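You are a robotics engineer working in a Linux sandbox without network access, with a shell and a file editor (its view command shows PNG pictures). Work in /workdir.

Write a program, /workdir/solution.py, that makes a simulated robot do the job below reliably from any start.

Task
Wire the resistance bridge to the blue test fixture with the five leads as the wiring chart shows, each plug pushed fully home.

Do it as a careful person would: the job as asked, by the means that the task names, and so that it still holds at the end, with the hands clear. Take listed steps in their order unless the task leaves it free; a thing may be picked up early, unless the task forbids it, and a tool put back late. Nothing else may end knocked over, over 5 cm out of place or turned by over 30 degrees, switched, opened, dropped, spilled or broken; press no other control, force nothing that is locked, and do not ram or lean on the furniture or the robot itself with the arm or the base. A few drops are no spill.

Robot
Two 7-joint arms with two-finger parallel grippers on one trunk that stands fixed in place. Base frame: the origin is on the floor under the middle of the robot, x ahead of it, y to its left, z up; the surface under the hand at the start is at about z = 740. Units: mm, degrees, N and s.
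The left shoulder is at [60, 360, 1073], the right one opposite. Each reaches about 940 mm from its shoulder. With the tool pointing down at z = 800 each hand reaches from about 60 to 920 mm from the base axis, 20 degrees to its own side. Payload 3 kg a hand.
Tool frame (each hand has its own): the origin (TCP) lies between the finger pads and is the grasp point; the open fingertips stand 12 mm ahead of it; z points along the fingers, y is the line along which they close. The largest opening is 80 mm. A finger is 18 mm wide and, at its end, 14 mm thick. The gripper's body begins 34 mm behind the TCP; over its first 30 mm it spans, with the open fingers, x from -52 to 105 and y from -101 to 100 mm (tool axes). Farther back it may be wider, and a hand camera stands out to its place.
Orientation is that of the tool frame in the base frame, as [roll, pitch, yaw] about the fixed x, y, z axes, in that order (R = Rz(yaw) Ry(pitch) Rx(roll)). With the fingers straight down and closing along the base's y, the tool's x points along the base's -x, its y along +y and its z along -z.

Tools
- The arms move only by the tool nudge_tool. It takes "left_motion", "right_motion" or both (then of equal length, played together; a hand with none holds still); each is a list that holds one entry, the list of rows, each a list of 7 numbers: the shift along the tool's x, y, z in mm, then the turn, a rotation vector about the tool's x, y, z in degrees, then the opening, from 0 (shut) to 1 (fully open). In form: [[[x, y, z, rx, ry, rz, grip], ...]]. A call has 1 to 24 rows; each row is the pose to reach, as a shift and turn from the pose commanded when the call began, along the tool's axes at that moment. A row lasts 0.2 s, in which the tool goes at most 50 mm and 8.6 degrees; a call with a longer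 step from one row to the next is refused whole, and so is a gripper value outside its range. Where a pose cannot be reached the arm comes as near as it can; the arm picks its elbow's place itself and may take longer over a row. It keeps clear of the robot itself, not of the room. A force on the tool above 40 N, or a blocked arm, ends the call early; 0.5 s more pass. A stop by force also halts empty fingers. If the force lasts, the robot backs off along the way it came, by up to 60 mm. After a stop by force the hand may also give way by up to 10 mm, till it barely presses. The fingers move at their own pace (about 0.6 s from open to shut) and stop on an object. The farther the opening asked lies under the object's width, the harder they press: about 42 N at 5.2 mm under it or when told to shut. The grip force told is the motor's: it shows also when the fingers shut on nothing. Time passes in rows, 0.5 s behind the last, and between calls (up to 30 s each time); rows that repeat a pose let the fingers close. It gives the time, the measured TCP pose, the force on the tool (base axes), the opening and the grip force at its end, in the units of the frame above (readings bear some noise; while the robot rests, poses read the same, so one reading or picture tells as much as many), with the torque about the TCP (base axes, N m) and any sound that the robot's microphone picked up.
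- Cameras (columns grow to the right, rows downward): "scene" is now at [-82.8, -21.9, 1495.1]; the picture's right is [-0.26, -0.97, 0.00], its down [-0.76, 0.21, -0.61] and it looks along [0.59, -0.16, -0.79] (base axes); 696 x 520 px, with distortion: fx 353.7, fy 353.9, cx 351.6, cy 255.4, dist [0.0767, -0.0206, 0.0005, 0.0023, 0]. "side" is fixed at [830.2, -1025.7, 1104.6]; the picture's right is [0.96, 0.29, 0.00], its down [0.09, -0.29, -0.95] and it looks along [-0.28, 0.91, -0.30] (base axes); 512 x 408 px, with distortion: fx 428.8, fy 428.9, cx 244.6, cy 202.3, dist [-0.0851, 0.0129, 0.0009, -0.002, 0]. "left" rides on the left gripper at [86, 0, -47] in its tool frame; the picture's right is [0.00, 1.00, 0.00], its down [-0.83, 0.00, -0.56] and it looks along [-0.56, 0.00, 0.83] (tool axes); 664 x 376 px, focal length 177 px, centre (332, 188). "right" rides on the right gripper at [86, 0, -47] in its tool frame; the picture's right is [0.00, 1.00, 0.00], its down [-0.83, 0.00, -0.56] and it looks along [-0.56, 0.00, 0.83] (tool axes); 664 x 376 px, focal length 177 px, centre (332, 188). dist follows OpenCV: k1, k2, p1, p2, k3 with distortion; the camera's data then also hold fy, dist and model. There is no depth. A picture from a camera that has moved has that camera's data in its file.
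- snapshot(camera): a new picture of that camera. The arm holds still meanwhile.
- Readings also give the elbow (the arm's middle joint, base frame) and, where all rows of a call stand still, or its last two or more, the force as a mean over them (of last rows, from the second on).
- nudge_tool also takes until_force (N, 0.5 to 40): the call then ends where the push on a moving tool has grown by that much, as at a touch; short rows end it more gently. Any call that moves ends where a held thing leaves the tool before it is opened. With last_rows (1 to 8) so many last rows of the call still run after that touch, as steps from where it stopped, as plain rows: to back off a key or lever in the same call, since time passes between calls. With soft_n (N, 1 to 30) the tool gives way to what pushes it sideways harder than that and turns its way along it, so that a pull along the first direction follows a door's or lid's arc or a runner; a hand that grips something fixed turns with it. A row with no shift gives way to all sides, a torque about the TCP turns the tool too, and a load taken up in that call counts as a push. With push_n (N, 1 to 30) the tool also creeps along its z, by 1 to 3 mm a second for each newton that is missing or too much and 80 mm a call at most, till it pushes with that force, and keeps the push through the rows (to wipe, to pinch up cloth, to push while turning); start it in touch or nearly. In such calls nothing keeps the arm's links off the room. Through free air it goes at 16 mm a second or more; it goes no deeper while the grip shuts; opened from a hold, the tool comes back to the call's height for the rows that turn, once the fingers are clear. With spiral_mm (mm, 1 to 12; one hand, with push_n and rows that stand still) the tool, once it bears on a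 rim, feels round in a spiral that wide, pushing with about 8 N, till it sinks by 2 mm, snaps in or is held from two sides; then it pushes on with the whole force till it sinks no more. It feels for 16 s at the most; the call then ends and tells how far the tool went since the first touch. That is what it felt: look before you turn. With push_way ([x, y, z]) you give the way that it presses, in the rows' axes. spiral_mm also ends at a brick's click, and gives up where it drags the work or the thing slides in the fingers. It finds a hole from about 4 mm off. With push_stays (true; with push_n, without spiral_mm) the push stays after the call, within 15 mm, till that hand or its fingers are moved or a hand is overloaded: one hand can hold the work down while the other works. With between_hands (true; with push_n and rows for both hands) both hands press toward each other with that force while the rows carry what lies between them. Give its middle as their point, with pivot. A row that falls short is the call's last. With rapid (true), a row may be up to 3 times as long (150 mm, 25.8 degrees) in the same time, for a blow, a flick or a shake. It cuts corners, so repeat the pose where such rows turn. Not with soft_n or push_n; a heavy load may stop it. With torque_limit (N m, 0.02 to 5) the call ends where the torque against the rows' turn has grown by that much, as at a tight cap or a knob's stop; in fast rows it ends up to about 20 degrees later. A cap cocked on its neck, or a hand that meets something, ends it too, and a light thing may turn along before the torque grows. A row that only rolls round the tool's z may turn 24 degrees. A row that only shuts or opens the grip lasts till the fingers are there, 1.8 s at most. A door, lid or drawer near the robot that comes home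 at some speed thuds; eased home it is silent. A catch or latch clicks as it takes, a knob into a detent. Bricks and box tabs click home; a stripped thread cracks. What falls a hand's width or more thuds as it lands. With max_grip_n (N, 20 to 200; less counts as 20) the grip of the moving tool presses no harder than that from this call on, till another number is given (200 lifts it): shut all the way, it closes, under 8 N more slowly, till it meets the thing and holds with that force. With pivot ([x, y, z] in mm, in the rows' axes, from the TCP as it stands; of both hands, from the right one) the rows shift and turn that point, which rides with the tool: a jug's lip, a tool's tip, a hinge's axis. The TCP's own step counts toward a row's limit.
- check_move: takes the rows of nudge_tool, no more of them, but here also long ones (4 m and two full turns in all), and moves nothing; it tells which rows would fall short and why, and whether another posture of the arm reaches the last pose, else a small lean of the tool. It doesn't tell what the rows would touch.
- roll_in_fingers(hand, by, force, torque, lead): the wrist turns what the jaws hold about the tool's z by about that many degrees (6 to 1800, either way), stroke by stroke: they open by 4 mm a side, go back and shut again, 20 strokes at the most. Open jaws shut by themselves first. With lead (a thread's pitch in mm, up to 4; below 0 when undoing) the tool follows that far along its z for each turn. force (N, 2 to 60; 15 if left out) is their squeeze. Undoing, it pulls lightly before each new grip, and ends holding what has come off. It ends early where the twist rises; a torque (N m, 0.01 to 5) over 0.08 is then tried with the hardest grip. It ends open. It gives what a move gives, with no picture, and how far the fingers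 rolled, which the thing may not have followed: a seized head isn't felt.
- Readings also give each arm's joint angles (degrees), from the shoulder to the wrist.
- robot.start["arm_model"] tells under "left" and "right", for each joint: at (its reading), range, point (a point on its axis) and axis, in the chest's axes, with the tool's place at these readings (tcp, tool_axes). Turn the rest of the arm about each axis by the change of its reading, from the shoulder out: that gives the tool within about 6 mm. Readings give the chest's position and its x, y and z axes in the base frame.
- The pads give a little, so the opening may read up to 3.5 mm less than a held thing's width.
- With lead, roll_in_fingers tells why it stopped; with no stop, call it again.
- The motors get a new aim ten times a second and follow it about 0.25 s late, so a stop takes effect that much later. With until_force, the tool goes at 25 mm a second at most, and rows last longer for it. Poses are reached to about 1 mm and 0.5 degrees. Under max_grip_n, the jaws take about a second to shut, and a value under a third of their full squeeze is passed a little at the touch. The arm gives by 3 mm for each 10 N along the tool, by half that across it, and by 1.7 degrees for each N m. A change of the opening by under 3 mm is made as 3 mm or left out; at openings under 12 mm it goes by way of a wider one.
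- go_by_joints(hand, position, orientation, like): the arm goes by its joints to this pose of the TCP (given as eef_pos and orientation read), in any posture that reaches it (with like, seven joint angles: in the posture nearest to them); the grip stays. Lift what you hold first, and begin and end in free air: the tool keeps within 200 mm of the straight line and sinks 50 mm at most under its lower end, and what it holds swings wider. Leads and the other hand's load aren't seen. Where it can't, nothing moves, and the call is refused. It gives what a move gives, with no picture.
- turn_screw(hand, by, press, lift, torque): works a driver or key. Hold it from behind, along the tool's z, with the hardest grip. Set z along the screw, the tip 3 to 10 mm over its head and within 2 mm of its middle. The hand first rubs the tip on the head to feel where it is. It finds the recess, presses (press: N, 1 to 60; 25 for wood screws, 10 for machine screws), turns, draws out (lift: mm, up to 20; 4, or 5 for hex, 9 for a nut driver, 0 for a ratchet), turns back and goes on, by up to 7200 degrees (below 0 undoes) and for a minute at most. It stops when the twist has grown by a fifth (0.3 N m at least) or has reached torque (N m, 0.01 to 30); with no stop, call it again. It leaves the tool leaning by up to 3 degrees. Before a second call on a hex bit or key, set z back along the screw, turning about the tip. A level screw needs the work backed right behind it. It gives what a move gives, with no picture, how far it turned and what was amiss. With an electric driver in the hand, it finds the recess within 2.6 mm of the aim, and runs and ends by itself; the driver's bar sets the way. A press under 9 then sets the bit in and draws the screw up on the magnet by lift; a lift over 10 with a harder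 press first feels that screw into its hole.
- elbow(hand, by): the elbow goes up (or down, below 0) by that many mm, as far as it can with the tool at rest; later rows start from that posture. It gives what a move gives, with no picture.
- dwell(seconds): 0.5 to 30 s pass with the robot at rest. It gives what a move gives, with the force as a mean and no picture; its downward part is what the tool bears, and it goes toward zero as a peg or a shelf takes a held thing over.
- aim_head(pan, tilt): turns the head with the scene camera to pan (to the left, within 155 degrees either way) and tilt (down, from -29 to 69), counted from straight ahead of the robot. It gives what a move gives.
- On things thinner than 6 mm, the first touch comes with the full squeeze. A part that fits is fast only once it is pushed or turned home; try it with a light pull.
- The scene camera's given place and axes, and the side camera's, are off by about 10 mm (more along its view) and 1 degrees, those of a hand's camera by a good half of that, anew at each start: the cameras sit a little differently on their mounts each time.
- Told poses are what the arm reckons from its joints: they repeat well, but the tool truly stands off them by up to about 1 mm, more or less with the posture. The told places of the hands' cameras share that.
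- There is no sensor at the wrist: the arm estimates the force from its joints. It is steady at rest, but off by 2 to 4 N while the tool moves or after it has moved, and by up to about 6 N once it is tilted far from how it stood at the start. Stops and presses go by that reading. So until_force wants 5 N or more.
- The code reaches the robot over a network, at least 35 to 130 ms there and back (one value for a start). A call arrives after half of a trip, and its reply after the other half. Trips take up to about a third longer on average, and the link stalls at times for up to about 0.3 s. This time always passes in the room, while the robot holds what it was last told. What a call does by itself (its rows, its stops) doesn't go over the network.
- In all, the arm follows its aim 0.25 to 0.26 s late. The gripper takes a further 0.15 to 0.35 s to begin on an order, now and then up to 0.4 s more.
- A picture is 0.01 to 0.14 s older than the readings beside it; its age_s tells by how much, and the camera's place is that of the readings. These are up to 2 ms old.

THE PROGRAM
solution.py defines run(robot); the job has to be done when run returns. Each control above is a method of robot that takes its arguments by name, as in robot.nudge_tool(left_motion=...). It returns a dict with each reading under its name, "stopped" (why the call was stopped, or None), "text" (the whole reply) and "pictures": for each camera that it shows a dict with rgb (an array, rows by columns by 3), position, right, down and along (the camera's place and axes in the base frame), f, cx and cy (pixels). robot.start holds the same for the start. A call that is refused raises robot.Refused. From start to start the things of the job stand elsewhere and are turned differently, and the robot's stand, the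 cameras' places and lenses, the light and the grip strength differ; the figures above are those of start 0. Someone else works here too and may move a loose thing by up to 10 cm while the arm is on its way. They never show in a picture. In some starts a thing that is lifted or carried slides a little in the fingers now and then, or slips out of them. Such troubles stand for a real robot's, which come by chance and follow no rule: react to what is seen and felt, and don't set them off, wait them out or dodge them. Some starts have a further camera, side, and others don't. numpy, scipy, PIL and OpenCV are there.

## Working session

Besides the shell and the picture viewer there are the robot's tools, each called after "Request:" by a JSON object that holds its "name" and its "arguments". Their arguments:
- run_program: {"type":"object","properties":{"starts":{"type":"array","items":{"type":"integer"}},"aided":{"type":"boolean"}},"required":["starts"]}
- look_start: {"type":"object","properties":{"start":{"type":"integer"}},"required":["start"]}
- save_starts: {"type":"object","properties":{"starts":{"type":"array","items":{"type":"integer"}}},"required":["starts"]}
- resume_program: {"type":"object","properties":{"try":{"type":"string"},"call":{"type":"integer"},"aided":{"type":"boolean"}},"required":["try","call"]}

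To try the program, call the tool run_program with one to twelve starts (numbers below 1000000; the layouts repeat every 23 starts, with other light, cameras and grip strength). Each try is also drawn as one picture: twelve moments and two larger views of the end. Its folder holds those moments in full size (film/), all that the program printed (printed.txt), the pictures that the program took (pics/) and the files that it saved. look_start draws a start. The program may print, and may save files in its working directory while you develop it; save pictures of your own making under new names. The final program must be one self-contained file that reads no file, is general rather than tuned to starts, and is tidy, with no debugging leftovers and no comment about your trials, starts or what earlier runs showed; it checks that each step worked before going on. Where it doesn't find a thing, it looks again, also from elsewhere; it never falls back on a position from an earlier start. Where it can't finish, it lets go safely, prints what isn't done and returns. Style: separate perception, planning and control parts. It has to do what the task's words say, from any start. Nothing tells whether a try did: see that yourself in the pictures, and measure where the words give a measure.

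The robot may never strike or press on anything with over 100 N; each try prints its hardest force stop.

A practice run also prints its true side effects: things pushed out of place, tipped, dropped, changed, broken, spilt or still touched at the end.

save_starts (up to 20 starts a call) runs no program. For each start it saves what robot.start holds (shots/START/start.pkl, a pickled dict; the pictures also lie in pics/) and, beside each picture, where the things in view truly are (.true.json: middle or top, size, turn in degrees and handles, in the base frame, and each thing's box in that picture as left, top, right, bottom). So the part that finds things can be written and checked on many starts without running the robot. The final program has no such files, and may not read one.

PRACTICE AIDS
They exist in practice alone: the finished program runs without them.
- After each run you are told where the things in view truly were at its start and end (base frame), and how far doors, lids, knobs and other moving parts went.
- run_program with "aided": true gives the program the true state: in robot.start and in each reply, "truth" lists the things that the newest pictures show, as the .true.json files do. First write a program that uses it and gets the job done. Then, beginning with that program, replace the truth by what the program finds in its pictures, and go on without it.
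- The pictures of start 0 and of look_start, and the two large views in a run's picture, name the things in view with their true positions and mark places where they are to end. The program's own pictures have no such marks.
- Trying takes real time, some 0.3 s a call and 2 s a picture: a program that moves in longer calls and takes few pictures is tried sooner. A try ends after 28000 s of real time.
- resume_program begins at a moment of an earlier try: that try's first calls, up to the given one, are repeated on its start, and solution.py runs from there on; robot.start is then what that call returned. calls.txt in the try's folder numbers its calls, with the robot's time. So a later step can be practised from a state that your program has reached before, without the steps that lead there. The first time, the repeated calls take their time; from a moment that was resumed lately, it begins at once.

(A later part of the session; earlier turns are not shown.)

```bash
cd /workdir && sed -n 590,683p runs/043_start316/calls.txt | awk '{printf "%s:%s:%s  ", $1,$2,substr($4,1,4)} END {print ""}'; cat t52.py; cat dbg.py; ls runs/043_start316/pics | sed -n 1,400p | grep png | tr '\n' ' ' | cut -c1-2500
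```

```text
590:971.7:nudg  591:974.6:nudg  592:982.4:nudg  593:982.4:snap  594:983.5:nudg  595:987.6:nudg  596:988.4:nudg  597:989.2:nudg  598:990.0:nudg  599:993.5:nudg  600:994.5:nudg  601:995.5:nudg  602:996.5:nudg  603:997.4:nudg  604:998.4:nudg  605:999.4:nudg  606:1000.4:nudg  607:1001.4:nudg  608:1002.4:nudg  609:1003.4:nudg  610:1004.4:nudg  611:1005.4:nudg  612:1006.8:nudg  613:1008.5:nudg  614:1010.7:nudg  615:1011.7:nudg  616:1014.3:nudg  617:1015.3:nudg  618:1017.1:nudg  619:1018.1:nudg  620:1019.7:nudg  621:1021.5:nudg  622:1021.6:snap  623:1023.4:nudg  624:1023.5:snap  625:1024.5:nudg  626:1027.9:nudg  627:1028.0:snap  628:1029.8:nudg  629:1029.8:snap  630:1031.9:nudg  631:1032.0:snap  632:1033.8:nudg  633:1033.9:snap  634:1039.5:nudg  635:1039.7:snap  636:1044.1:nudg  637:1046.7:nudg  638:1046.8:snap  639:1049.3:nudg  640:1051.9:nudg  641:1052.7:nudg  642:1053.5:nudg  643:1056.5:nudg  644:1057.9:nudg  645:1059.3:nudg  646:1062.1:nudg  647:1064.7:nudg  648:1070.0:nudg  649:1070.1:snap  650:1071.2:nudg  651:1075.2:nudg  652:1076.0:nudg  653:1076.8:nudg  654:1077.6:nudg  655:1080.8:nudg  656:1083.5:nudg  657:1084.5:nudg  658:1085.5:nudg  659:1086.5:nudg  660:1087.5:nudg  661:1088.5:nudg  662:1089.5:nudg  663:1090.8:nudg  664:1092.8:nudg  665:1093.8:nudg  666:1096.0:nudg  667:1097.0:nudg  668:1099.5:nudg  669:1101.3:nudg  670:1102.3:nudg  671:1103.3:nudg  672:1104.3:nudg  673:1105.3:nudg  674:1106.3:nudg  675:1107.3:nudg  676:1108.3:nudg  677:1109.2:nudg  678:1110.2:nudg  679:1111.2:nudg  680:1112.6:nudg  681:1114.0:nudg  682:1115.8:nudg  683:1115.8:snap  
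from tl import *
import json
run='runs/'+sys.argv[1]
def load(n):
    j=json.load(open(f'{run}/pics/{n}_right.json')); j['rgb']=cv2.imread(f'{run}/pics/{n}_right.png')[...,::-1]; return j
names=sorted(f.split('/')[-1][:-10] for f in glob.glob(run+'/pics/*_right.png'))
names.sort(key=int)
V=[View(load(n),Mount(),24.) for n in names[1:]]; names=names[1:]
for k,v in enumerate(V):
    P=find_panels(v,740.)
    if len(P)==2 and k>0: P=sorted(P,key=lambda p:blueness(v,p)); break
m=Mount()
for _ in range(3): m,P,_m=calibrate(V[k:k+6],P,m)
for v in V: v.set_mount(m)
b=Bench(P[0],P,mat_colour(V[k+2],P[0]))
L=[b.frame.local(v.position) for v in V]

starts=[i for i in range(len(V)-3) if abs(L[i][0]-L[i+3][0])>440 and all(abs(L[i+j][2]-185)<25 and abs(L[i+j][0]-L[i+min(j+1,3)][0])<230 for j in range(4))]
print([(n,names[i]) for n,i in enumerate(starts)])
pickle.dump((m.turn,m.shift,[(p.middle,p.heading) for p in P],b.white,k,names,starts),open('t52.pkl','wb'))
ims=[]
for i in [starts[int(a)] for a in sys.argv[2:]]:
    top=TopView(V[i:i+4],b,(-200,-290),(440,70),1.25)
    rgb=np.zeros(top.places.shape,np.float32); near=np.full(top.seen.shape,np.inf)
    for v in V[i:i+4]:
        d=np.where(behind_hand(v,top.places),np.inf,np.linalg.norm(top.places-v.position,axis=-1))
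        rgb=np.where((d<near)[...,None],np.nan_to_num(v.sample(v.rgb,top.places)),rgb); near=np.minimum(near,d)
    im=rgb[::-1,:,::-1].astype(np.uint8).copy(); cv2.putText(im,names[i],(5,280),0,.6,(255,255,255),1); ims.append(im)
while len(ims)%3: ims.append(0*ims[0])
if ims: cv2.imwrite('v/a.png',np.vstack([np.hstack(ims[i:i+3]) for i in range(0,len(ims),3)]))

# ---- development helpers ----
import pickle,time,sys
LOG=open('log.txt','w')
def log(*a):
    with np.printoptions(precision=1,suppress=True,linewidth=200): print(*a,file=LOG,flush=True)
def truth(r):
    T=r.get('truth',[]); return T['things'] if isinstance(T,dict) else T
def true_plugs(robot,col,cams=('scene',)):
    T=[]
    for c in cams:
        try: T+=[t for t in truth(robot.snapshot(camera=c)) if t not in T]
        except Exception as e: pass
    P=[t for t in T if t['name']==col+' banana plug']; L=[t for t in T if t['name']==col+' test lead']
    out=[]
    for t in P:
        c=np.array(t['centre']); hd=t.get('yaw',0)+90
        if L:
            e=min(np.array(L[0]['corners']),key=lambda e:np.linalg.norm(e-c))
            if direction(hd)@(c-e)<0: hd+=180
        out.append((c,wrap(hd),t.get('tilt')))
    out.sort(key=lambda a:a[0]@direction(-45))
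    return out
PICS=[]
def _picture(self):
    r=self.robot.snapshot(camera=self.side); p=r['pictures'][self.side]
    PICS.append(dict(truth=truth(r),opening=self.opening,t=self.reply['time_s'],by=[sys._getframe(k).f_code.co_name for k in (2,3)],pic={k:(cv2.imencode('.png',v)[1] if k=='rgb' else v) for k,v in p.items()}))
    with open('pics.pkl','ab') as f: pickle.dump(PICS[-1],f)
    return p
Arm.picture=_picture
000_left.png 000_right.png 000_scene.png 000_side.png 006_right.png 010_right.png 013_right.png 017_right.png 019_right.png 023_right.png 025_right.png 028_right.png 030_right.png 034_right.png 036_right.png 039_right.png 085_right.png 089_right.png 091_right.png 093_right.png 096_right.png 1003_right.png 1005_right.png 1007_right.png 1042_right.png 1044_right.png 1048_right.png 1050_right.png 1053_right.png 1055_right.png 1057_right.png 1093_right.png 1095_right.png 1099_right.png 1101_right.png 1104_right.png 1106_right.png 1108_right.png 113_right.png 1144_right.png 1146_right.png 1151_right.png 1153_right.png 1157_right.png 1159_right.png 115_right.png 1162_right.png 1165_right.png 1167_right.png 119_right.png 1206_right.png 1208_right.png 1212_right.png 1214_right.png 1217_right.png 1219_right.png 1221_right.png 122_right.png 124_right.png 1255_right.png 1257_right.png 1261_right.png 1263_right.png 1266_right.png 1268_right.png 126_right.png 1270_right.png 129_right.png 1311_right.png 1313_right.png 1317_right.png 1319_right.png 131_right.png 1325_right.png 1327_right.png 1330_right.png 1367_right.png 1369_right.png 1373_right.png 1375_right.png 1379_right.png 1381_right.png 1383_right.png 1415_right.png 1417_right.png 1421_right.png 1423_right.png 1426_right.png 1428_right.png 142_right.png 1431_right.png 1433_right.png 1436_right.png 1438_right.png 1440_right.png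 1442_right.png 1453_right.png 1468_right.png 1470_right.png 1474_right.png 1476_right.png 1478_right.png 1480_right.png 1483_right.png 1485_right.png 1488_right.png 1490_right.png 1493_right.png 1495_right.png 1497_right.png 1499_right.png 1502_right.png 1504_right.png 1508_right.png 1510_right.png 1513_right.png 1515_right.png 1517_right.png 1519_right.png 1522_right.png 1524_right.png 1527_right.png 1529_right.png 1532_right.png 1534_right.png 1536_right.png 1538_right.png 1541_right.png 1543_right.png 1546_right.png 1548_right.png 1551_right.png 1553_right.png 1555_right.png 1557_right.png 1560_right.png 1562_right.png 1565_right.png 1567_right.png 1570_right.png 1572_right.png 1574_right.png 1576_right.png 1579_right.png 1581_right.png 1584_right.png 1586_right.png 1589_right.png 1591_right.png 1593_right.png 1596_right.png 1599_right.png 1601_right.png 1604_right.png 1606_right.png 1609_right.png 1611_right.png 1613_right.png 1615_right.png 1618_right.png 1620_right.png 1623_right.png 1625_right.png 1628_right.png 1630_right.png 1632_right.png 1634_right.png 1637_right.png 1639_right.p
```

```bash
cd /workdir && cat t67.py; grep -n "def seated_length" -A32 src/*.py; grep -n "def seated_colour" -A22 src/*.py; grep -n "HOME_DEPTH" src/*.py | head; python - <<'E'
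import cv2,numpy as np
ims=[cv2.imread(f'runs/043_start316/pics/{n}_right.png') for n in (649,689,699,738)]
ims=[cv2.resize(i[60:330,150:520],None,fx=2,fy=2,interpolation=cv2.INTER_CUBIC) for i in ims]
cv2.imwrite('v/a.png',np.vstack([np.hstack(ims[:2]),np.hstack(ims[2:])]))
E
```

```text
import sys,cv2,glob,numpy as np,json
run='runs/'+sys.argv[1]; a,b=int(sys.argv[2]),int(sys.argv[3]); step=int(sys.argv[4]) if len(sys.argv)>4 else 1
ims=[]
for n in range(a,b+1,step):
    f=glob.glob(f'{run}/pics/{n:03d}_right.png')
    if not f: continue
    im=cv2.resize(cv2.imread(f[0])[:, 82:582],None,fx=.6,fy=.6,interpolation=cv2.INTER_AREA)
    j=json.load(open(f[0][:-3]+'json'))
    cv2.putText(im,'%d z%d'%(n,j['position'][2]-740),(3,14),0,.5,(0,255,255),1); ims.append(im)
while len(ims)%5: ims.append(0*ims[0])
cv2.imwrite('v/a.png',np.vstack([np.hstack(ims[i:i+5]) for i in range(0,len(ims),5)]))
src/c_leads.py:281:def seated_length(view, panel, index):
src/c_leads.py-282-    """How far a plug's body stands out of its socket, from a picture taken from above."""
src/c_leads.py-283-    right, eye = (index - 2) * SOCKET_PITCH, panel.local(view.position)
src/c_leads.py-284-    widening = np.hypot(1.0, (eye[0] - right) / (eye[2] - SOCKET_HEIGHT))
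src/c_leads.py-285-    lengths, shares = np.arange(20.0, 52.0, 0.5), []
src/c_leads.py-286-
src/c_leads.py-287-    def strip(offset):
src/c_leads.py-288-        rights = right + widening * (offset + np.array([-0.5, 0.0, 0.5]))
src/c_leads.py-289-        places = panel.point(rights[None, :, None], -lengths[:, None, None], SOCKET_HEIGHT)
src/c_leads.py-290-        return view.sample(view.rgb, places).mean(axis=1)
src/c_leads.py-291-
src/c_leads.py-292-    for side in (-1, 1):
src/c_leads.py-293-        flank, ground = strip(5.0 * side), strip(10.0 * side)
src/c_leads.py-294-        body = flank[:8].mean(axis=0) - ground
src/c_leads.py-295-        shares.append(np.clip(((flank - ground) * body).sum(axis=1) / ((body ** 2).sum(axis=1) + 1), 0, 1))
src/c_leads.py-296-    return lengths[np.argmax(np.cumsum(np.min(shares, axis=0) - 0.6))]
src/c_leads.py-297-
src/c_leads.py-298-
src/c_leads.py-299-def held_colour(view, bench, hand, back):
src/c_leads.py-300-    """The colour of the plug between the fingers, given the place of its body's back."""
src/c_leads.py-301-    steps = np.arange(-3.0, 3.1, 0.5)
src/c_leads.py-302-    places = back + steps[None, :, None] * hand.axes[:, 1] + steps[:, None, None] * UP
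src/c_leads.py-303-    return bright_colour(view.sample(view.rgb, places) / bench.white) or "black"
src/c_leads.py-304-
src/c_leads.py-305-
src/c_leads.py-306-def hangs_on_fingers(before, after):
src/c_leads.py-307-    """Whether anything beyond the fingertips has moved while the fingers opened between two pictures."""
src/c_leads.py-308-    column, row = before.centre.astype(int)
src/c_leads.py-309-    old, new = (cv2.GaussianBlur(view.rgb, (0, 0), 1.0)[row - 60:row + 34, column - 130:column + 130]
src/c_leads.py-310-                for view in (before, after))
src/c_leads.py-311-    near = np.ones((5, 5), np.uint8)
src/c_leads.py-312-    change = np.maximum(new - cv2.dilate(old, near), cv2.erode(old, near) - new).max(axis=-1)
src/c_leads.py-313-    log('    hangs', (change > 0.2 * np.median(old)).sum())
src/c_leads.py:272:def seated_colour(view, bench, box, index):
src/c_leads.py-273-    """The colour of the plug in a socket, or None, from a picture of the panel from in front and above."""
src/c_leads.py-274-    panel, right = bench.panels[box], (index - 2) * SOCKET_PITCH
src/c_leads.py-275-    body = view.sample(view.rgb, panel.point(right + np.arange(-3.0, 3.1)[None, :, None],
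src/c_leads.py-276-                                             np.arange(-26.0, -14.0)[:, None, None], SOCKET_HEIGHT))
src/c_leads.py-277-    paper = median_colour(view, panel.point(np.arange(-100.0, 100.0)[None, :, None], 0.0, 48.0))
src/c_leads.py-278-    return bright_colour(body / bench.white) or ("black" if np.median(body) < 0.5 * paper.mean() else None)
src/c_leads.py-279-
src/c_leads.py-280-
src/c_leads.py-281-def seated_length(view, panel, index):
src/c_leads.py-282-    """How far a plug's body stands out of its socket, from a picture taken from above."""
src/c_leads.py-283-    right, eye = (index - 2) * SOCKET_PITCH, panel.local(view.position)
src/c_leads.py-284-    widening = np.hypot(1.0, (eye[0] - right) / (eye[2] - SOCKET_HEIGHT))
src/c_leads.py-285-    lengths, shares = np.arange(20.0, 52.0, 0.5), []
src/c_leads.py-286-
src/c_leads.py-287-    def strip(offset):
src/c_leads.py-288-        rights = right + widening * (offset + np.array([-0.5, 0.0, 0.5]))
src/c_leads.py-289-        places = panel.point(rights[None, :, None], -lengths[:, None, None], SOCKET_HEIGHT)
src/c_leads.py-290-        return view.sample(view.rgb, places).mean(axis=1)
src/c_leads.py-291-
src/c_leads.py-292-    for side in (-1, 1):
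src/c_leads.py-293-        flank, ground = strip(5.0 * side), strip(10.0 * side)
src/c_leads.py-294-        body = flank[:8].mean(axis=0) - ground
src/h_plan.py:14:HOME_DEPTH = 16.5
src/h_plan.py:126:    depth = HOME_DEPTH if box == BRIDGE else HOME_DEPTH - 12.0
src/p_hand.py:214:        hold = self.take_seated(end, HOME_DEPTH - 5, reseat_lean(self.bench, end.box, end.index))
src/p_hand.py:222:        self.take_seated(end, HOME_DEPTH + 1.5, INSERT_LEAN)
src/p_hand.py:274:            self.press(end, hold, FIRM_PUSH, HOME_DEPTH + 4)
src/p_hand.py:275:        self.press(end, hold, HARD_PUSH, HOME_DEPTH + 5)
src/p_hand.py:285:        pose, rest = self.arm.pose, max(HOME_DEPTH - self.tip_place(end, hold)[1], 0.0)[ WARN:0@0.020] global loadsave.cpp:275 findDecoder imread_('runs/043_start316/pics/699_right.png'): can't open/read file: check file path/integrity
[ WARN:0@0.020] global loadsave.cpp:275 findDecoder imread_('runs/043_start316/pics/738_right.png'): can't open/read file: check file path/integrity
Traceback (most recent call last):
  File "<stdin>", line 3, in <module>
TypeError: 'NoneType' object is not subscriptable
```

View /workdir/v/a.png

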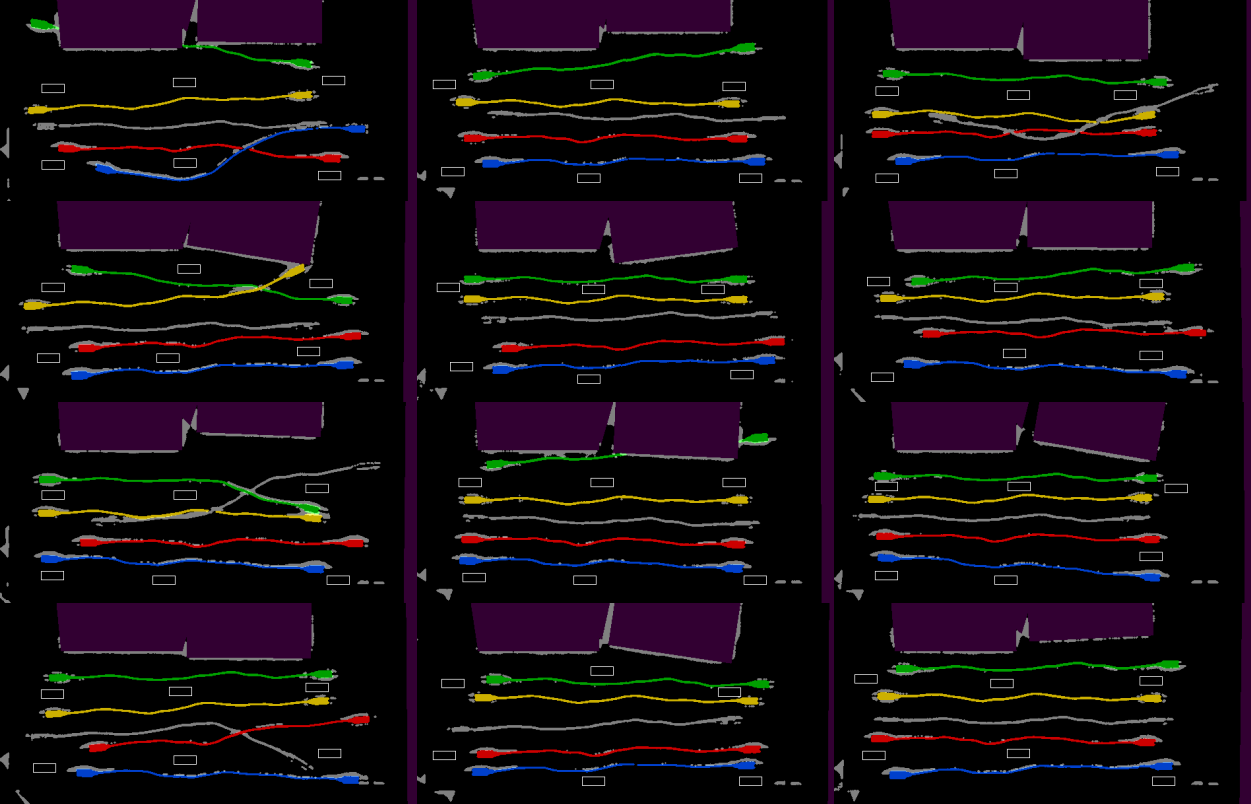

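```bash
cd /workdir && ls runs/043_start316/pics | grep right.png | sed 's/_right.png//' | sort -n | awk '$1>560 && $1<860' | tr '\n' ' '; echo; grep snap runs/043_start316/calls.txt | awk '$1>560 && $1<860 {printf "%s ", $1}'; echo; head -12 runs/043_start316/calls.txt; python t67.py 043_start316 560 800
```

```text
587 589 593 595 597 600 602 617 619 625 628 630 633 635 638 649 678 680 683 685 687 689 692 695 706 741 743 747 749 753 755 757 782 784 788 790 793 795 797 833 835 839 841 844 846 848 
563 565 570 573 575 578 580 583 593 622 624 627 629 631 633 635 638 649 683 685 689 691 695 697 699 723 725 729 731 734 736 738 773 775 779 781 784 786 788 824 826 830 832 835 837 839 
1 2.8 s nudge_tool
2 5.4 s nudge_tool
3 8.0 s go_by_joints
4 9.6 s nudge_tool
5 9.7 s snapshot
6 10.8 s elbow
7 12.4 s nudge_tool
8 12.5 s snapshot
9 13.6 s elbow
10 15.4 s nudge_tool
11 15.5 s snapshot
12 16.5 s elbow
```

View /workdir/v/a.png

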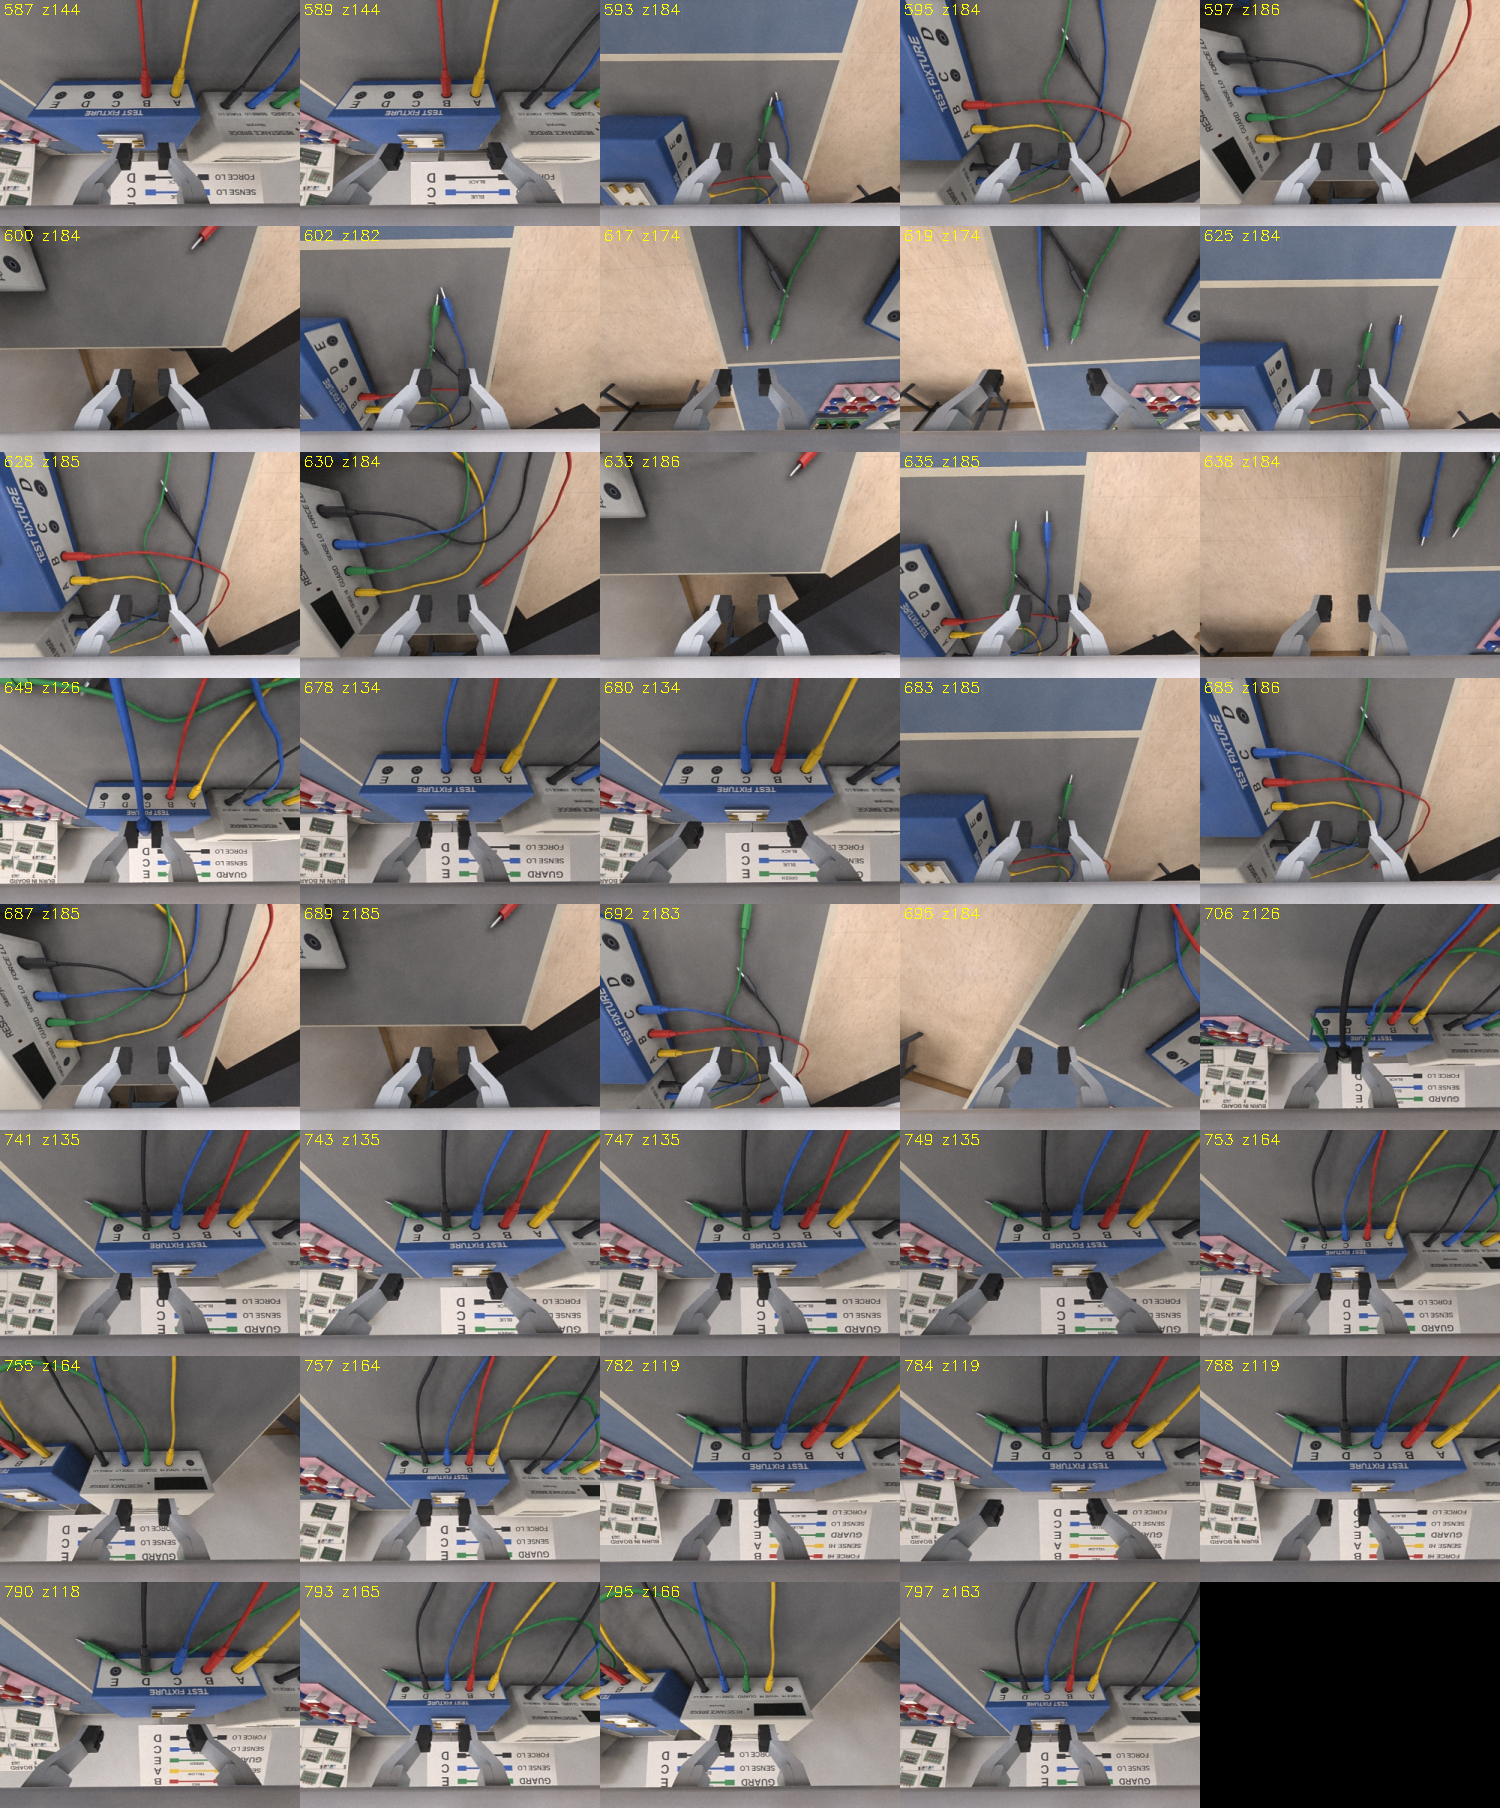

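```bash
cd /workdir && python - <<'E'
import cv2,numpy as np
def crop(n,x0,y0,w=190,h=140,f=4):
    i=cv2.imread(f'runs/043_start316/pics/{n}_right.png'); im=cv2.resize(i[y0:y0+h,x0:x0+w],None,fx=f,fy=f,interpolation=cv2.INTER_CUBIC); cv2.putText(im,str(n),(4,20),0,.7,(0,255,255),2); return im
ims=[crop(692,230,50),crop(706,237,130),crop(741,237,80),crop(782,237,70)]
cv2.imwrite('v/a.png',np.vstack([np.hstack(ims[:2]),np.hstack(ims[2:])]))
E
cat src/h_plan.py
```

```text
# =============================================================================
# Planning: room and reach
# =============================================================================

SHOULDER = np.array([60.0, -360.0, 1073.0])
ARM_SPAN, WRIST_OFFSET, HAND_LENGTH = 708.0, 88.0, 210.0
UPPER_ARM, FOREARM, FOREARM_KINK = 326.6, 392.8, 12.1
ELBOW_SWING = 60.0      # inwards from straight up, which keeps the wrist from flipping over
ROLL_RANGE, LEAST_BEND, LEAST_ELBOW_HEADING = (-209.0, 119.0), 15.0, 18.0
TRAVEL_HEIGHT, CLEAR_HEIGHT = 122.0, 180.0
RELEASE_OPENING, NARROW_OPENING = 24.0, 14.0
FINGER_THICKNESS = 14.0
HOME_DEPTH = 16.5

# The parts of the hand, each an outline in the tool's (x, z) with a half width along y.
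HAND_PARTS = (
    ([(-32, -100), (-32, -64), (-26, -34), (26, -34), (32, -64), (32, -100)], 101),
    ([(-25, -44), (-52, -44), (-52, -82)], 16),
    ([(25, -88), (69, -58), (86, -47), (106, -64), (87, -80)], 22),
    ([(-52, -190), (-52, -90), (52, -90), (52, -190)], 52),
)
HAND_POINTS = np.array([(x, y, z) for outline, half in HAND_PARTS for a, b in zip(outline, outline[1:])
                        for x, z in np.linspace(a, b, int(np.hypot(*np.subtract(a, b)) / 10) + 2)
                        for y in np.linspace(-half, half, half // 6 + 2)])


def finger_points(opening):
    return np.array([(x, side * (opening / 2 + share * (FINGER_THICKNESS + 0.45 * (12 - z))), z)
                     for x in (-9, 9) for z in (12, 0, -12, -24) for side in (-1, 1) for share in (0, 0.5, 1)])


def touch_height(lean):
    """The TCP's height over the table when the fingertips touch it."""
    return 12.0 * np.cos(np.radians(lean)) + 9.0 * abs(np.sin(np.radians(lean)))


def spare_reach(pose):
    """How much further the arm could stretch in this pose."""
    z = pose.axes[:, 2]
    span = pose.position - HAND_LENGTH * z - SHOULDER
    return ARM_SPAN - np.hypot(np.linalg.norm(np.cross(span, z)) - WRIST_OFFSET, span @ z)


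def posture(pose):
    """The elbow's place, the wrist's bend and the hand's roll in this pose, with the elbow swung inwards."""
    x, y, z = pose.axes.T
    flange, swing = pose.position - HAND_LENGTH * z, np.radians(ELBOW_SWING)
    forearm = direction(heading_of(flange - SHOULDER) - 30.0)
    for _ in range(5):
        offset = unit(forearm - (forearm @ z) * z)
        wrist = flange - WRIST_OFFSET * offset
        span, along = min(np.linalg.norm(wrist - SHOULDER), ARM_SPAN), unit(wrist - SHOULDER)
        out = np.cos(swing) * unit(UP - along[2] * along) + np.sin(swing) * direction(heading_of(along) + 90.0)
        angle = np.arccos((span ** 2 + FOREARM ** 2 - UPPER_ARM ** 2) / (2 * span * FOREARM))
        elbow = wrist - FOREARM * (np.cos(angle) * along - np.sin(angle) * out)
        angle += np.radians(FOREARM_KINK)
        forearm = np.cos(angle) * along - np.sin(angle) * out
    level = heading_of(forearm) - pose.heading
    roll = level + wrap(np.degrees(np.arctan2(offset @ y, -offset @ x)) - level)
    return elbow, np.degrees(np.arccos(forearm @ z)), roll


def joints_allow(pose):
    elbow, bend, roll = posture(pose)
    return (heading_of(elbow - SHOULDER) > LEAST_ELBOW_HEADING and bend > LEAST_BEND
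            and ROLL_RANGE[0] + 12 < roll < ROLL_RANGE[1] - 12)


def has_room(bench, pose, opening, margin=2.5):
    """Whether the hand can come down to this pose without meeting a box, a seated plug or the table."""
    if min(spare_reach(pose), spare_reach(pose.shifted(40 * UP)) + 5) < margin - 2.5:
        return False
    body = pose.position + HAND_POINTS @ pose.axes.T
    if body[:, 2].min() < bench.ground(pose.position) + 7.5:
        return False
    points = np.concatenate([body, pose.position + finger_points(opening) @ pose.axes.T])
    points = points[points[:, 2] < bench.table + 110 + margin]
    return (all(box.distance(points).min() > margin for box in bench.boxes())
            and all(plug.distance(points).min() > margin - 2 for plug in bench.seated_plugs(bottom=0))
            and joints_allow(pose))


def clears(boxes, pose):
    """Whether the hand's body keeps off these boxes."""
    return all(box.distance(pose.position + HAND_POINTS @ pose.axes.T).min() > 0 for box in boxes)


def within_reach(pose):
    """The pose, drawn towards the shoulder as far as the arm needs."""
    while spare_reach(pose) < 0:
        pose = pose.shifted(5.0 * unit((SHOULDER - pose.position) * [1, 1, 0]))
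    return pose


# =============================================================================
# Planning: what to do with a lead
# =============================================================================

INSERT, SHIFT, RAKE = "insert", "shift", "rake"
INSERT_LEAN, STEEPER_LEANS, RESEAT_LEANS = 26.0, (17.0, 9.0), (34.0, 40.0, 45.0)
RAKE_LEANS = ((0, 26), (180, -38), (180, -46))      # each with the turn of the hand that goes with it
BRINK = 25.0        # a cable that is lost from sight nearer to an edge than this hangs over it
LANDING_AREA = ((-165.0, -225.0), (440.0, -100.0))
TOUCH_SPOTS = ((-130, -80), (-130, -225), (120, -225), (120, -80), (370, -80), (370, -225))


@dataclass
class Hold:
    """How a plug sits in the hand: its tip in the tool's axes, and the lean at which it is level."""
    tip: np.ndarray
    lean: float

    @classmethod
    def usual(cls, lean):
        return cls(np.array([PIN_TIP + 10.0, 0.0, PLUG_RADIUS - touch_height(lean)]) @ hand_axes(0.0, lean), lean)

    def at_socket(self, panel, index, depth):
        """The pose in which the plug's tip is this deep in a socket."""
        tip = panel.socket(index) + depth * panel.inward
        return Pose(tip - hand_axes(panel.heading, self.lean) @ self.tip, unwound(panel.heading), self.lean)


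def passes_bridge(bench, box, index, lean):
    """Whether the hand can push a plug home at this lean.  Its ends are slimmer than HAND_PARTS has them."""
    depth = HOME_DEPTH if box == BRIDGE else HOME_DEPTH - 12.0
    return clears(bench.boxes(), Hold.usual(lean).at_socket(bench.panels[box], index, depth))


def insert_leans(bench, box, index):
    steeper = STEEPER_LEANS if box == FIXTURE else ()
    return [INSERT_LEAN] + [lean for lean in steeper if passes_bridge(bench, box, index, lean)]


def reseat_lean(bench, box, index):
    return next((lean for lean in RESEAT_LEANS if passes_bridge(bench, box, index, lean)), RESEAT_LEANS[-1])


@dataclass
class Action:
    """Fingers come down at a pose.  They then insert the plug, or shift or rake the lead to the end pose."""
    kind: str
    pose: Pose
    opening: float
    cost: float
    behind: float = 0.0
    end: Pose = None
    plug: Plug = None
    detour: tuple = ()


class Planner:
    """Finds the best next action for one end of a lead.

    A plug that can't be taken as its socket needs is first brought into the open: the lead is
    lifted there by any part that the fingers can get at, or raked there with the fingertips.
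    """

    def __init__(self, bench, top, end):
        self.bench, self.top, self.colour, self.tried = bench, top, end.colour, end.tried
        self.leans = insert_leans(bench, end.box, end.index)
        self.clutter = lead_clutter(top, end.colour)

    def on_table(self, place, heading, lean):
        return Pose(np.array([*place[:2], self.bench.ground(place) + touch_height(lean)]), unwound(heading), lean)

    def crowding(self, places, headings, along, half_width):
        """The area of other leads in rectangles at these places, in units of a finger on a cable."""
        ahead, aside = (grid.ravel() for grid in np.meshgrid(np.arange(along[0], along[1] + 0.1, 2.0),
                                                             np.arange(-half_width, half_width + 0.1, 2.0)))
        angles = np.radians(np.atleast_1d(headings))[:, None]
        offsets = np.stack([ahead * np.cos(angles) - aside * np.sin(angles),
                            ahead * np.sin(angles) + aside * np.cos(angles), 0 * angles * ahead], axis=-1)
        return self.top.value(self.clutter, np.reshape(places, (-1, 1, 3)) + offsets).sum(axis=1) * 4.0 / 90.0

    def grasp(self, kind, place, heading, skew, lean, thickness, play, cost, behind):
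        """A grasp whose fingers turn the lead by the skew as they shut."""
        opening = (thickness + 17 * abs(np.sin(np.radians(skew)))) / np.cos(np.radians(skew)) + 2 * play
        pose = self.on_table(place, heading + skew, lean)
        cost += abs(skew) / 30 + (skew / 30) ** 2 + self.awkwardness(kind, pose)
        crowding = self.crowding(pose.position, pose.heading, (-10, 12), opening / 2 + FINGER_THICKNESS + 1)[0]
        cost += (3.0 if kind == INSERT else 2.0) * crowding
        return Action(kind, pose, max(opening, 16.0), cost, behind)

    def awkwardness(self, kind, pose):
        """The cost of a wrist near its stop, and of trying again what hasn't helped."""
        cost = max(0.0, abs(pose.heading - WRIST_MIDDLE) - 140) / 30
        for old in self.tried:
            turn = abs(wrap(2 * (pose.heading - old.pose.heading))) / 2
            if np.linalg.norm((pose.position - old.pose.position)[:2]) < 12 and turn < 35:
                cost += 1.5 if old.kind == kind and turn < 8 else 0.7
        return cost

    def cheapest(self, actions, limit):
        for action in sorted(actions, key=lambda action: action.cost):
            if action.cost < limit and has_room(self.bench, action.pose, action.opening):
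                yield action

    def insertion(self, plug, limit):
        """The best grasp from which the plug can go straight into its socket."""
        action = next(self.cheapest([
            self.grasp(INSERT, plug.along(-behind), plug.heading, skew, lean - plug.dip, 2 * PLUG_RADIUS, play,
                       abs(behind - 10) / 10 + (26 - lean) / 60 + (6 - play) / 8, behind)
            for behind in (10, 7, 13) for skew in range(-30, 31, 10) for lean in self.leans
            for play in (6, 3.5)], limit), None)
        return action and replace(action, plug=plug)

    def stations(self, plug, cable):
        """Places along the lead, short of its other end: place, heading, distance behind the plug, thickness."""
        if plug:
            yield plug.along(20), plug.heading, -20, 4.0
            for behind in (-5, 2, 10):
                yield plug.along(-behind), plug.heading, behind, 2 * PLUG_RADIUS
        shown = shows_at(self.top, self.colour, cable)
        for k in range(1, len(cable) - 17, 2):
            if shown[k - 1:k + 2].all() and self.bench.margin(cable[k]) > 0:
                yield cable[k], heading_of(cable[k - 1] - cable[k + 1]), 10 * k - PLUG_END, 4.0

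    def shift(self, plug, cable, limit, pull=0.0):
        """The best way to lift the lead's end and lay it down in the open, pulling the lead along by so much."""
        actions = [self.grasp(SHIFT, place, heading + flip, skew, lean, thickness, 4.5,
                              2.0 + abs(lean) / 60 + max(behind - 10, 0) / 40 + (thickness < 5), behind)
                   for place, heading, behind, thickness in self.stations(plug, cable)
                   for flip in (0, 180) for skew in range(-45, 46, 15)
                   for lean in ((-46, -35, -24, -12, 0, 12, 26) if behind < 30 else (-25, 0, 20))]
        for action in itertools.islice(self.cheapest(actions, limit), 6):
            action.end, cost = self.landing(action, cable, pull)
            if action.end and action.cost + cost < limit:
                action.cost += cost
                return action
        return None

    def landing(self, action, cable, pull):
        """Where to set down a held lead so that its plug can then be taken, and at what cost.

        A long end that lies close to the boxes can't be lifted clear.  It is drawn out, trailing.
        The more tries have failed, the more a clear place is worth.
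        """
        grip, frame = action.pose, self.bench.frame
        trails = action.behind > 90 and frame.local(cable[0])[1] > LANDING_AREA[1][1]
        stub = action.behind if trails else min(action.behind, 140.0)
        anchor = cable[-1 if pull else min(int(action.behind / 10) + 20, len(cable) - 1)]
        flip = 180.0 * (direction(grip.heading) @ (grip.position - anchor) < 0)
        grid = np.array(list(itertools.product(*(np.arange(a, b + 1, 8.0) for a, b in zip(*LANDING_AREA)),
                                               (-20.0, 0.0, 20.0))))
        plugs = frame.point(grid[:, :1], grid[:, 1:2], PLUG_RADIUS)
        headings = heading_of((cable[0] - plugs if trails else plugs - anchor).T) + grid[:, 2]
        grips = plugs - stub * direction(headings)
        stretch = np.linalg.norm(grips - anchor, axis=1) - np.linalg.norm(grip.position - anchor) - pull
        brink = TABLE_EDGE + BRINK
        costs = ((np.maximum(stretch, 0 if trails else -np.inf) / 50) ** 2 + abs(grid[:, 2]) / 50
                 + np.linalg.norm(grips - grip.position, axis=1) / 150
                 + np.maximum(brink - frame.local(grips)[:, 1], 0) / 5 + np.maximum(brink + 35 - grid[:, 1], 0) / 60)
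        near = np.argsort(costs)[:700]
        crowding = (0.5 * self.crowding(plugs[near], headings[near], (-24, 28), 12)
                    + 0.8 * self.crowding(plugs[near], headings[near], (-24, 6), 30))
        costs[near] += np.clip(len(self.tried) / 2, 1, 3) * crowding
        for k in near[np.argsort(costs[near])][:250]:
            end = self.on_table(grips[k], headings[k] + flip, grip.lean)
            later = self.on_table(plugs[k] - 10 * direction(headings[k]), headings[k], INSERT_LEAN)
            if (abs(end.heading - grip.heading) < 100 and has_room(self.bench, end, RELEASE_OPENING)
                    and has_room(self.bench, later, RELEASE_OPENING, margin=12.0)):
                return end, costs[k]
        return None, np.inf

    def draw(self, plug, cable, limit, length):
        """Draws the whole lead along by this length, and lays its end down part of the way back.

        Where the arm's reach ends before that, the pull swings round towards the front of the table.
        """
        action = self.shift(plug, cable, limit, pull=length / 2)
        if action is None:
            return self.rake(plug, cable, limit)
        span = 10.0 * (len(cable) - 1) - PLUG_END - action.behind + length
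        way = heading_of(action.end.position - cable[-1])
        ways = way + np.linspace(0.0, 0.3, 7) * wrap(self.bench.frame.heading + 180 - way)
        above = action.end.shifted(TRAVEL_HEIGHT * UP)
        stops = [replace(above, position=cable[-1] + span * along + TRAVEL_HEIGHT * UP) for along in direction(ways)]
        far = next((stop for stop in stops if spare_reach(stop) > 20), stops[-1])
        action.detour = (within_reach(above.towards(stops[0], 0.5)), within_reach(far))
        return action

    def hoist(self, cable, limit):
        """Brings up a hanging end: pinched at the edge, it is swung high over the seated plug, and down beyond."""
        frame = self.bench.frame
        right, inward, _ = frame.local(cable[-1])
        actions = [self.grasp(SHIFT, place, heading + 180, skew, 0.0, 4.0, 6.0, behind / 15, behind)
                   for place, heading, behind, _ in self.stations(None, cable) for skew in range(-45, 46, 15)]
        for action in self.cheapest(actions, limit):
            tether = max(10.0 * len(cable) - action.behind, 150.0)
            height = SOCKET_HEIGHT + np.sqrt(tether ** 2 - 50.0 ** 2)
            action.detour = (replace(action.pose, position=frame.point(right, inward - 50, height)),)
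            rights = right + np.array([-1, 1]) * np.sqrt(tether ** 2 - 100.0 ** 2)
            places = frame.point(np.clip(rights, *np.array(LANDING_AREA)[:, 0])[:, None], inward - 70, 0.0)
            for place in sorted(places, key=lambda place: -np.linalg.norm(place - action.pose.position)):
                action.end = self.on_table(place, action.pose.heading, 0.0)
                if has_room(self.bench, action.end, RELEASE_OPENING):
                    return action
        return None

    def rake(self, plug, cable, limit):
        """The best stroke that draws the lead away from the boxes."""
        frame, actions = self.bench.frame, []
        for place, heading, behind, thickness in self.stations(plug, cable):
            for slant, (flip, lean), goal in itertools.product(range(-30, 31, 15), RAKE_LEANS, (-85, -110, -135)):
                way = direction(frame.heading + 180 + slant)
                across = abs(way @ direction(heading + 90))
                length = (frame.local(place)[1] - goal) / np.cos(np.radians(slant))
                if across < 0.7 or length < 35 or behind < -10:
                    continue
                gap = 3 + thickness * (0.5 + abs(lean) / 90) + 20 * np.sqrt(1 - across ** 2) / across
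                pose = self.on_table(place - gap * way, frame.heading + slant + flip, lean)
                cost = (3.3 + abs(behind - 10) / 50 + 0.7 * (thickness < 5) + abs(slant) / 40 + (goal + 135) / 50
                        + abs(lean) / 40 + self.awkwardness(RAKE, pose)
                        + 2.0 * self.crowding(pose.position, heading_of(way), (-8, 4), 22)[0]
                        + 0.4 * self.crowding(pose.position, heading_of(way), (0, gap + length + 6), 30)[0])
                actions.append(Action(RAKE, pose, NARROW_OPENING, cost, behind, pose.shifted((gap + length) * way)))
        return next((action for action in self.cheapest(actions, limit) if all(
            has_room(self.bench, action.pose.towards(action.end, share), action.opening)
            for share in (0.25, 0.5, 0.75, 1.0))), None)

    def best(self, plug, cable, limit, may_insert=True):
        """The cheapest action of any kind.  The plug is None if only its cable shows."""
        if plug is None and self.bench.margin(cable[0]) < BRINK:
            return self.hoist(cable, limit) if self.colour in self.bench.plugged.values() else None
        action = self.insertion(plug, limit) if plug and may_insert else None
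        for search in (self.shift, self.rake):
            action = search(plug, cable, action.cost if action else limit) or action
        return action


def bare_spots(bench, top):
    """Poses in which the fingertips meet the bare table, spread over it."""
    covered = (sum(lead_bulk(top).values()) > 0) | top.pin_mask() | ~top.seen
    frame, distances = bench.frame, ndimage.distance_transform_edt(~covered) * top.step
    grid = np.array(list(itertools.product(range(-48, 49, 8), range(-24, 41, 4))))
    for right, inward in TOUCH_SPOTS:
        places = frame.point(right + grid[:, :1], inward + grid[:, 1:], touch_height(INSERT_LEAN))
        room = np.min([top.value(distances, places + aside * frame.right) for aside in (-18, 0, 18)], axis=0)
        order = np.argsort(np.linalg.norm(grid, axis=1) / 10 - np.minimum(room, 25))
        poses = (Pose(places[k], unwound(frame.heading), INSERT_LEAN) for k in order if room[k] > 11)
        yield from itertools.islice((pose for pose in poses if has_room(bench, pose, NARROW_OPENING, 12.0)), 1)


def hooked_behind(bench, plug):
    """The box under which a plug's cable passes behind the outer foot, or None."""
    for box, side in OUTER_SIDE.items():
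        middle, back = bench.panels[box].local([plug.middle, plug.along(-1.0)])
        distance, closing = side * middle[0] - FOOT[0], side * (middle - back)[0]
        if 20 < distance < 120 and closing > 0.5 and middle[1] + (back - middle)[1] * distance / closing > FOOT[1]:
            return box
    return None


def outside(bench, box, index, place):
    """How far a place lies beyond a socket, towards the outer side of its box."""
    return OUTER_SIDE[box] * (bench.panels[box].local(place)[0] - (index - 2) * SOCKET_PITCH)


def would_box_in(bench, box, index, place):
    """Whether a plug in this socket would keep the hand from a loose plug at that place."""
    return abs(outside(bench, box, index, place)) < 100 and bench.panels[box].local(place)[1] > -85


def working_order(wiring):
    """(colour, box, socket) from the inner sockets outwards, so no cable hangs before a free socket."""
    ends = [(colour, box, sockets[box]) for colour, sockets in wiring.items() for box in (BRIDGE, FIXTURE)]
    return sorted(ends, key=lambda end: (OUTER_SIDE[end[1]] * (end[2] - 2), end[1]))
```

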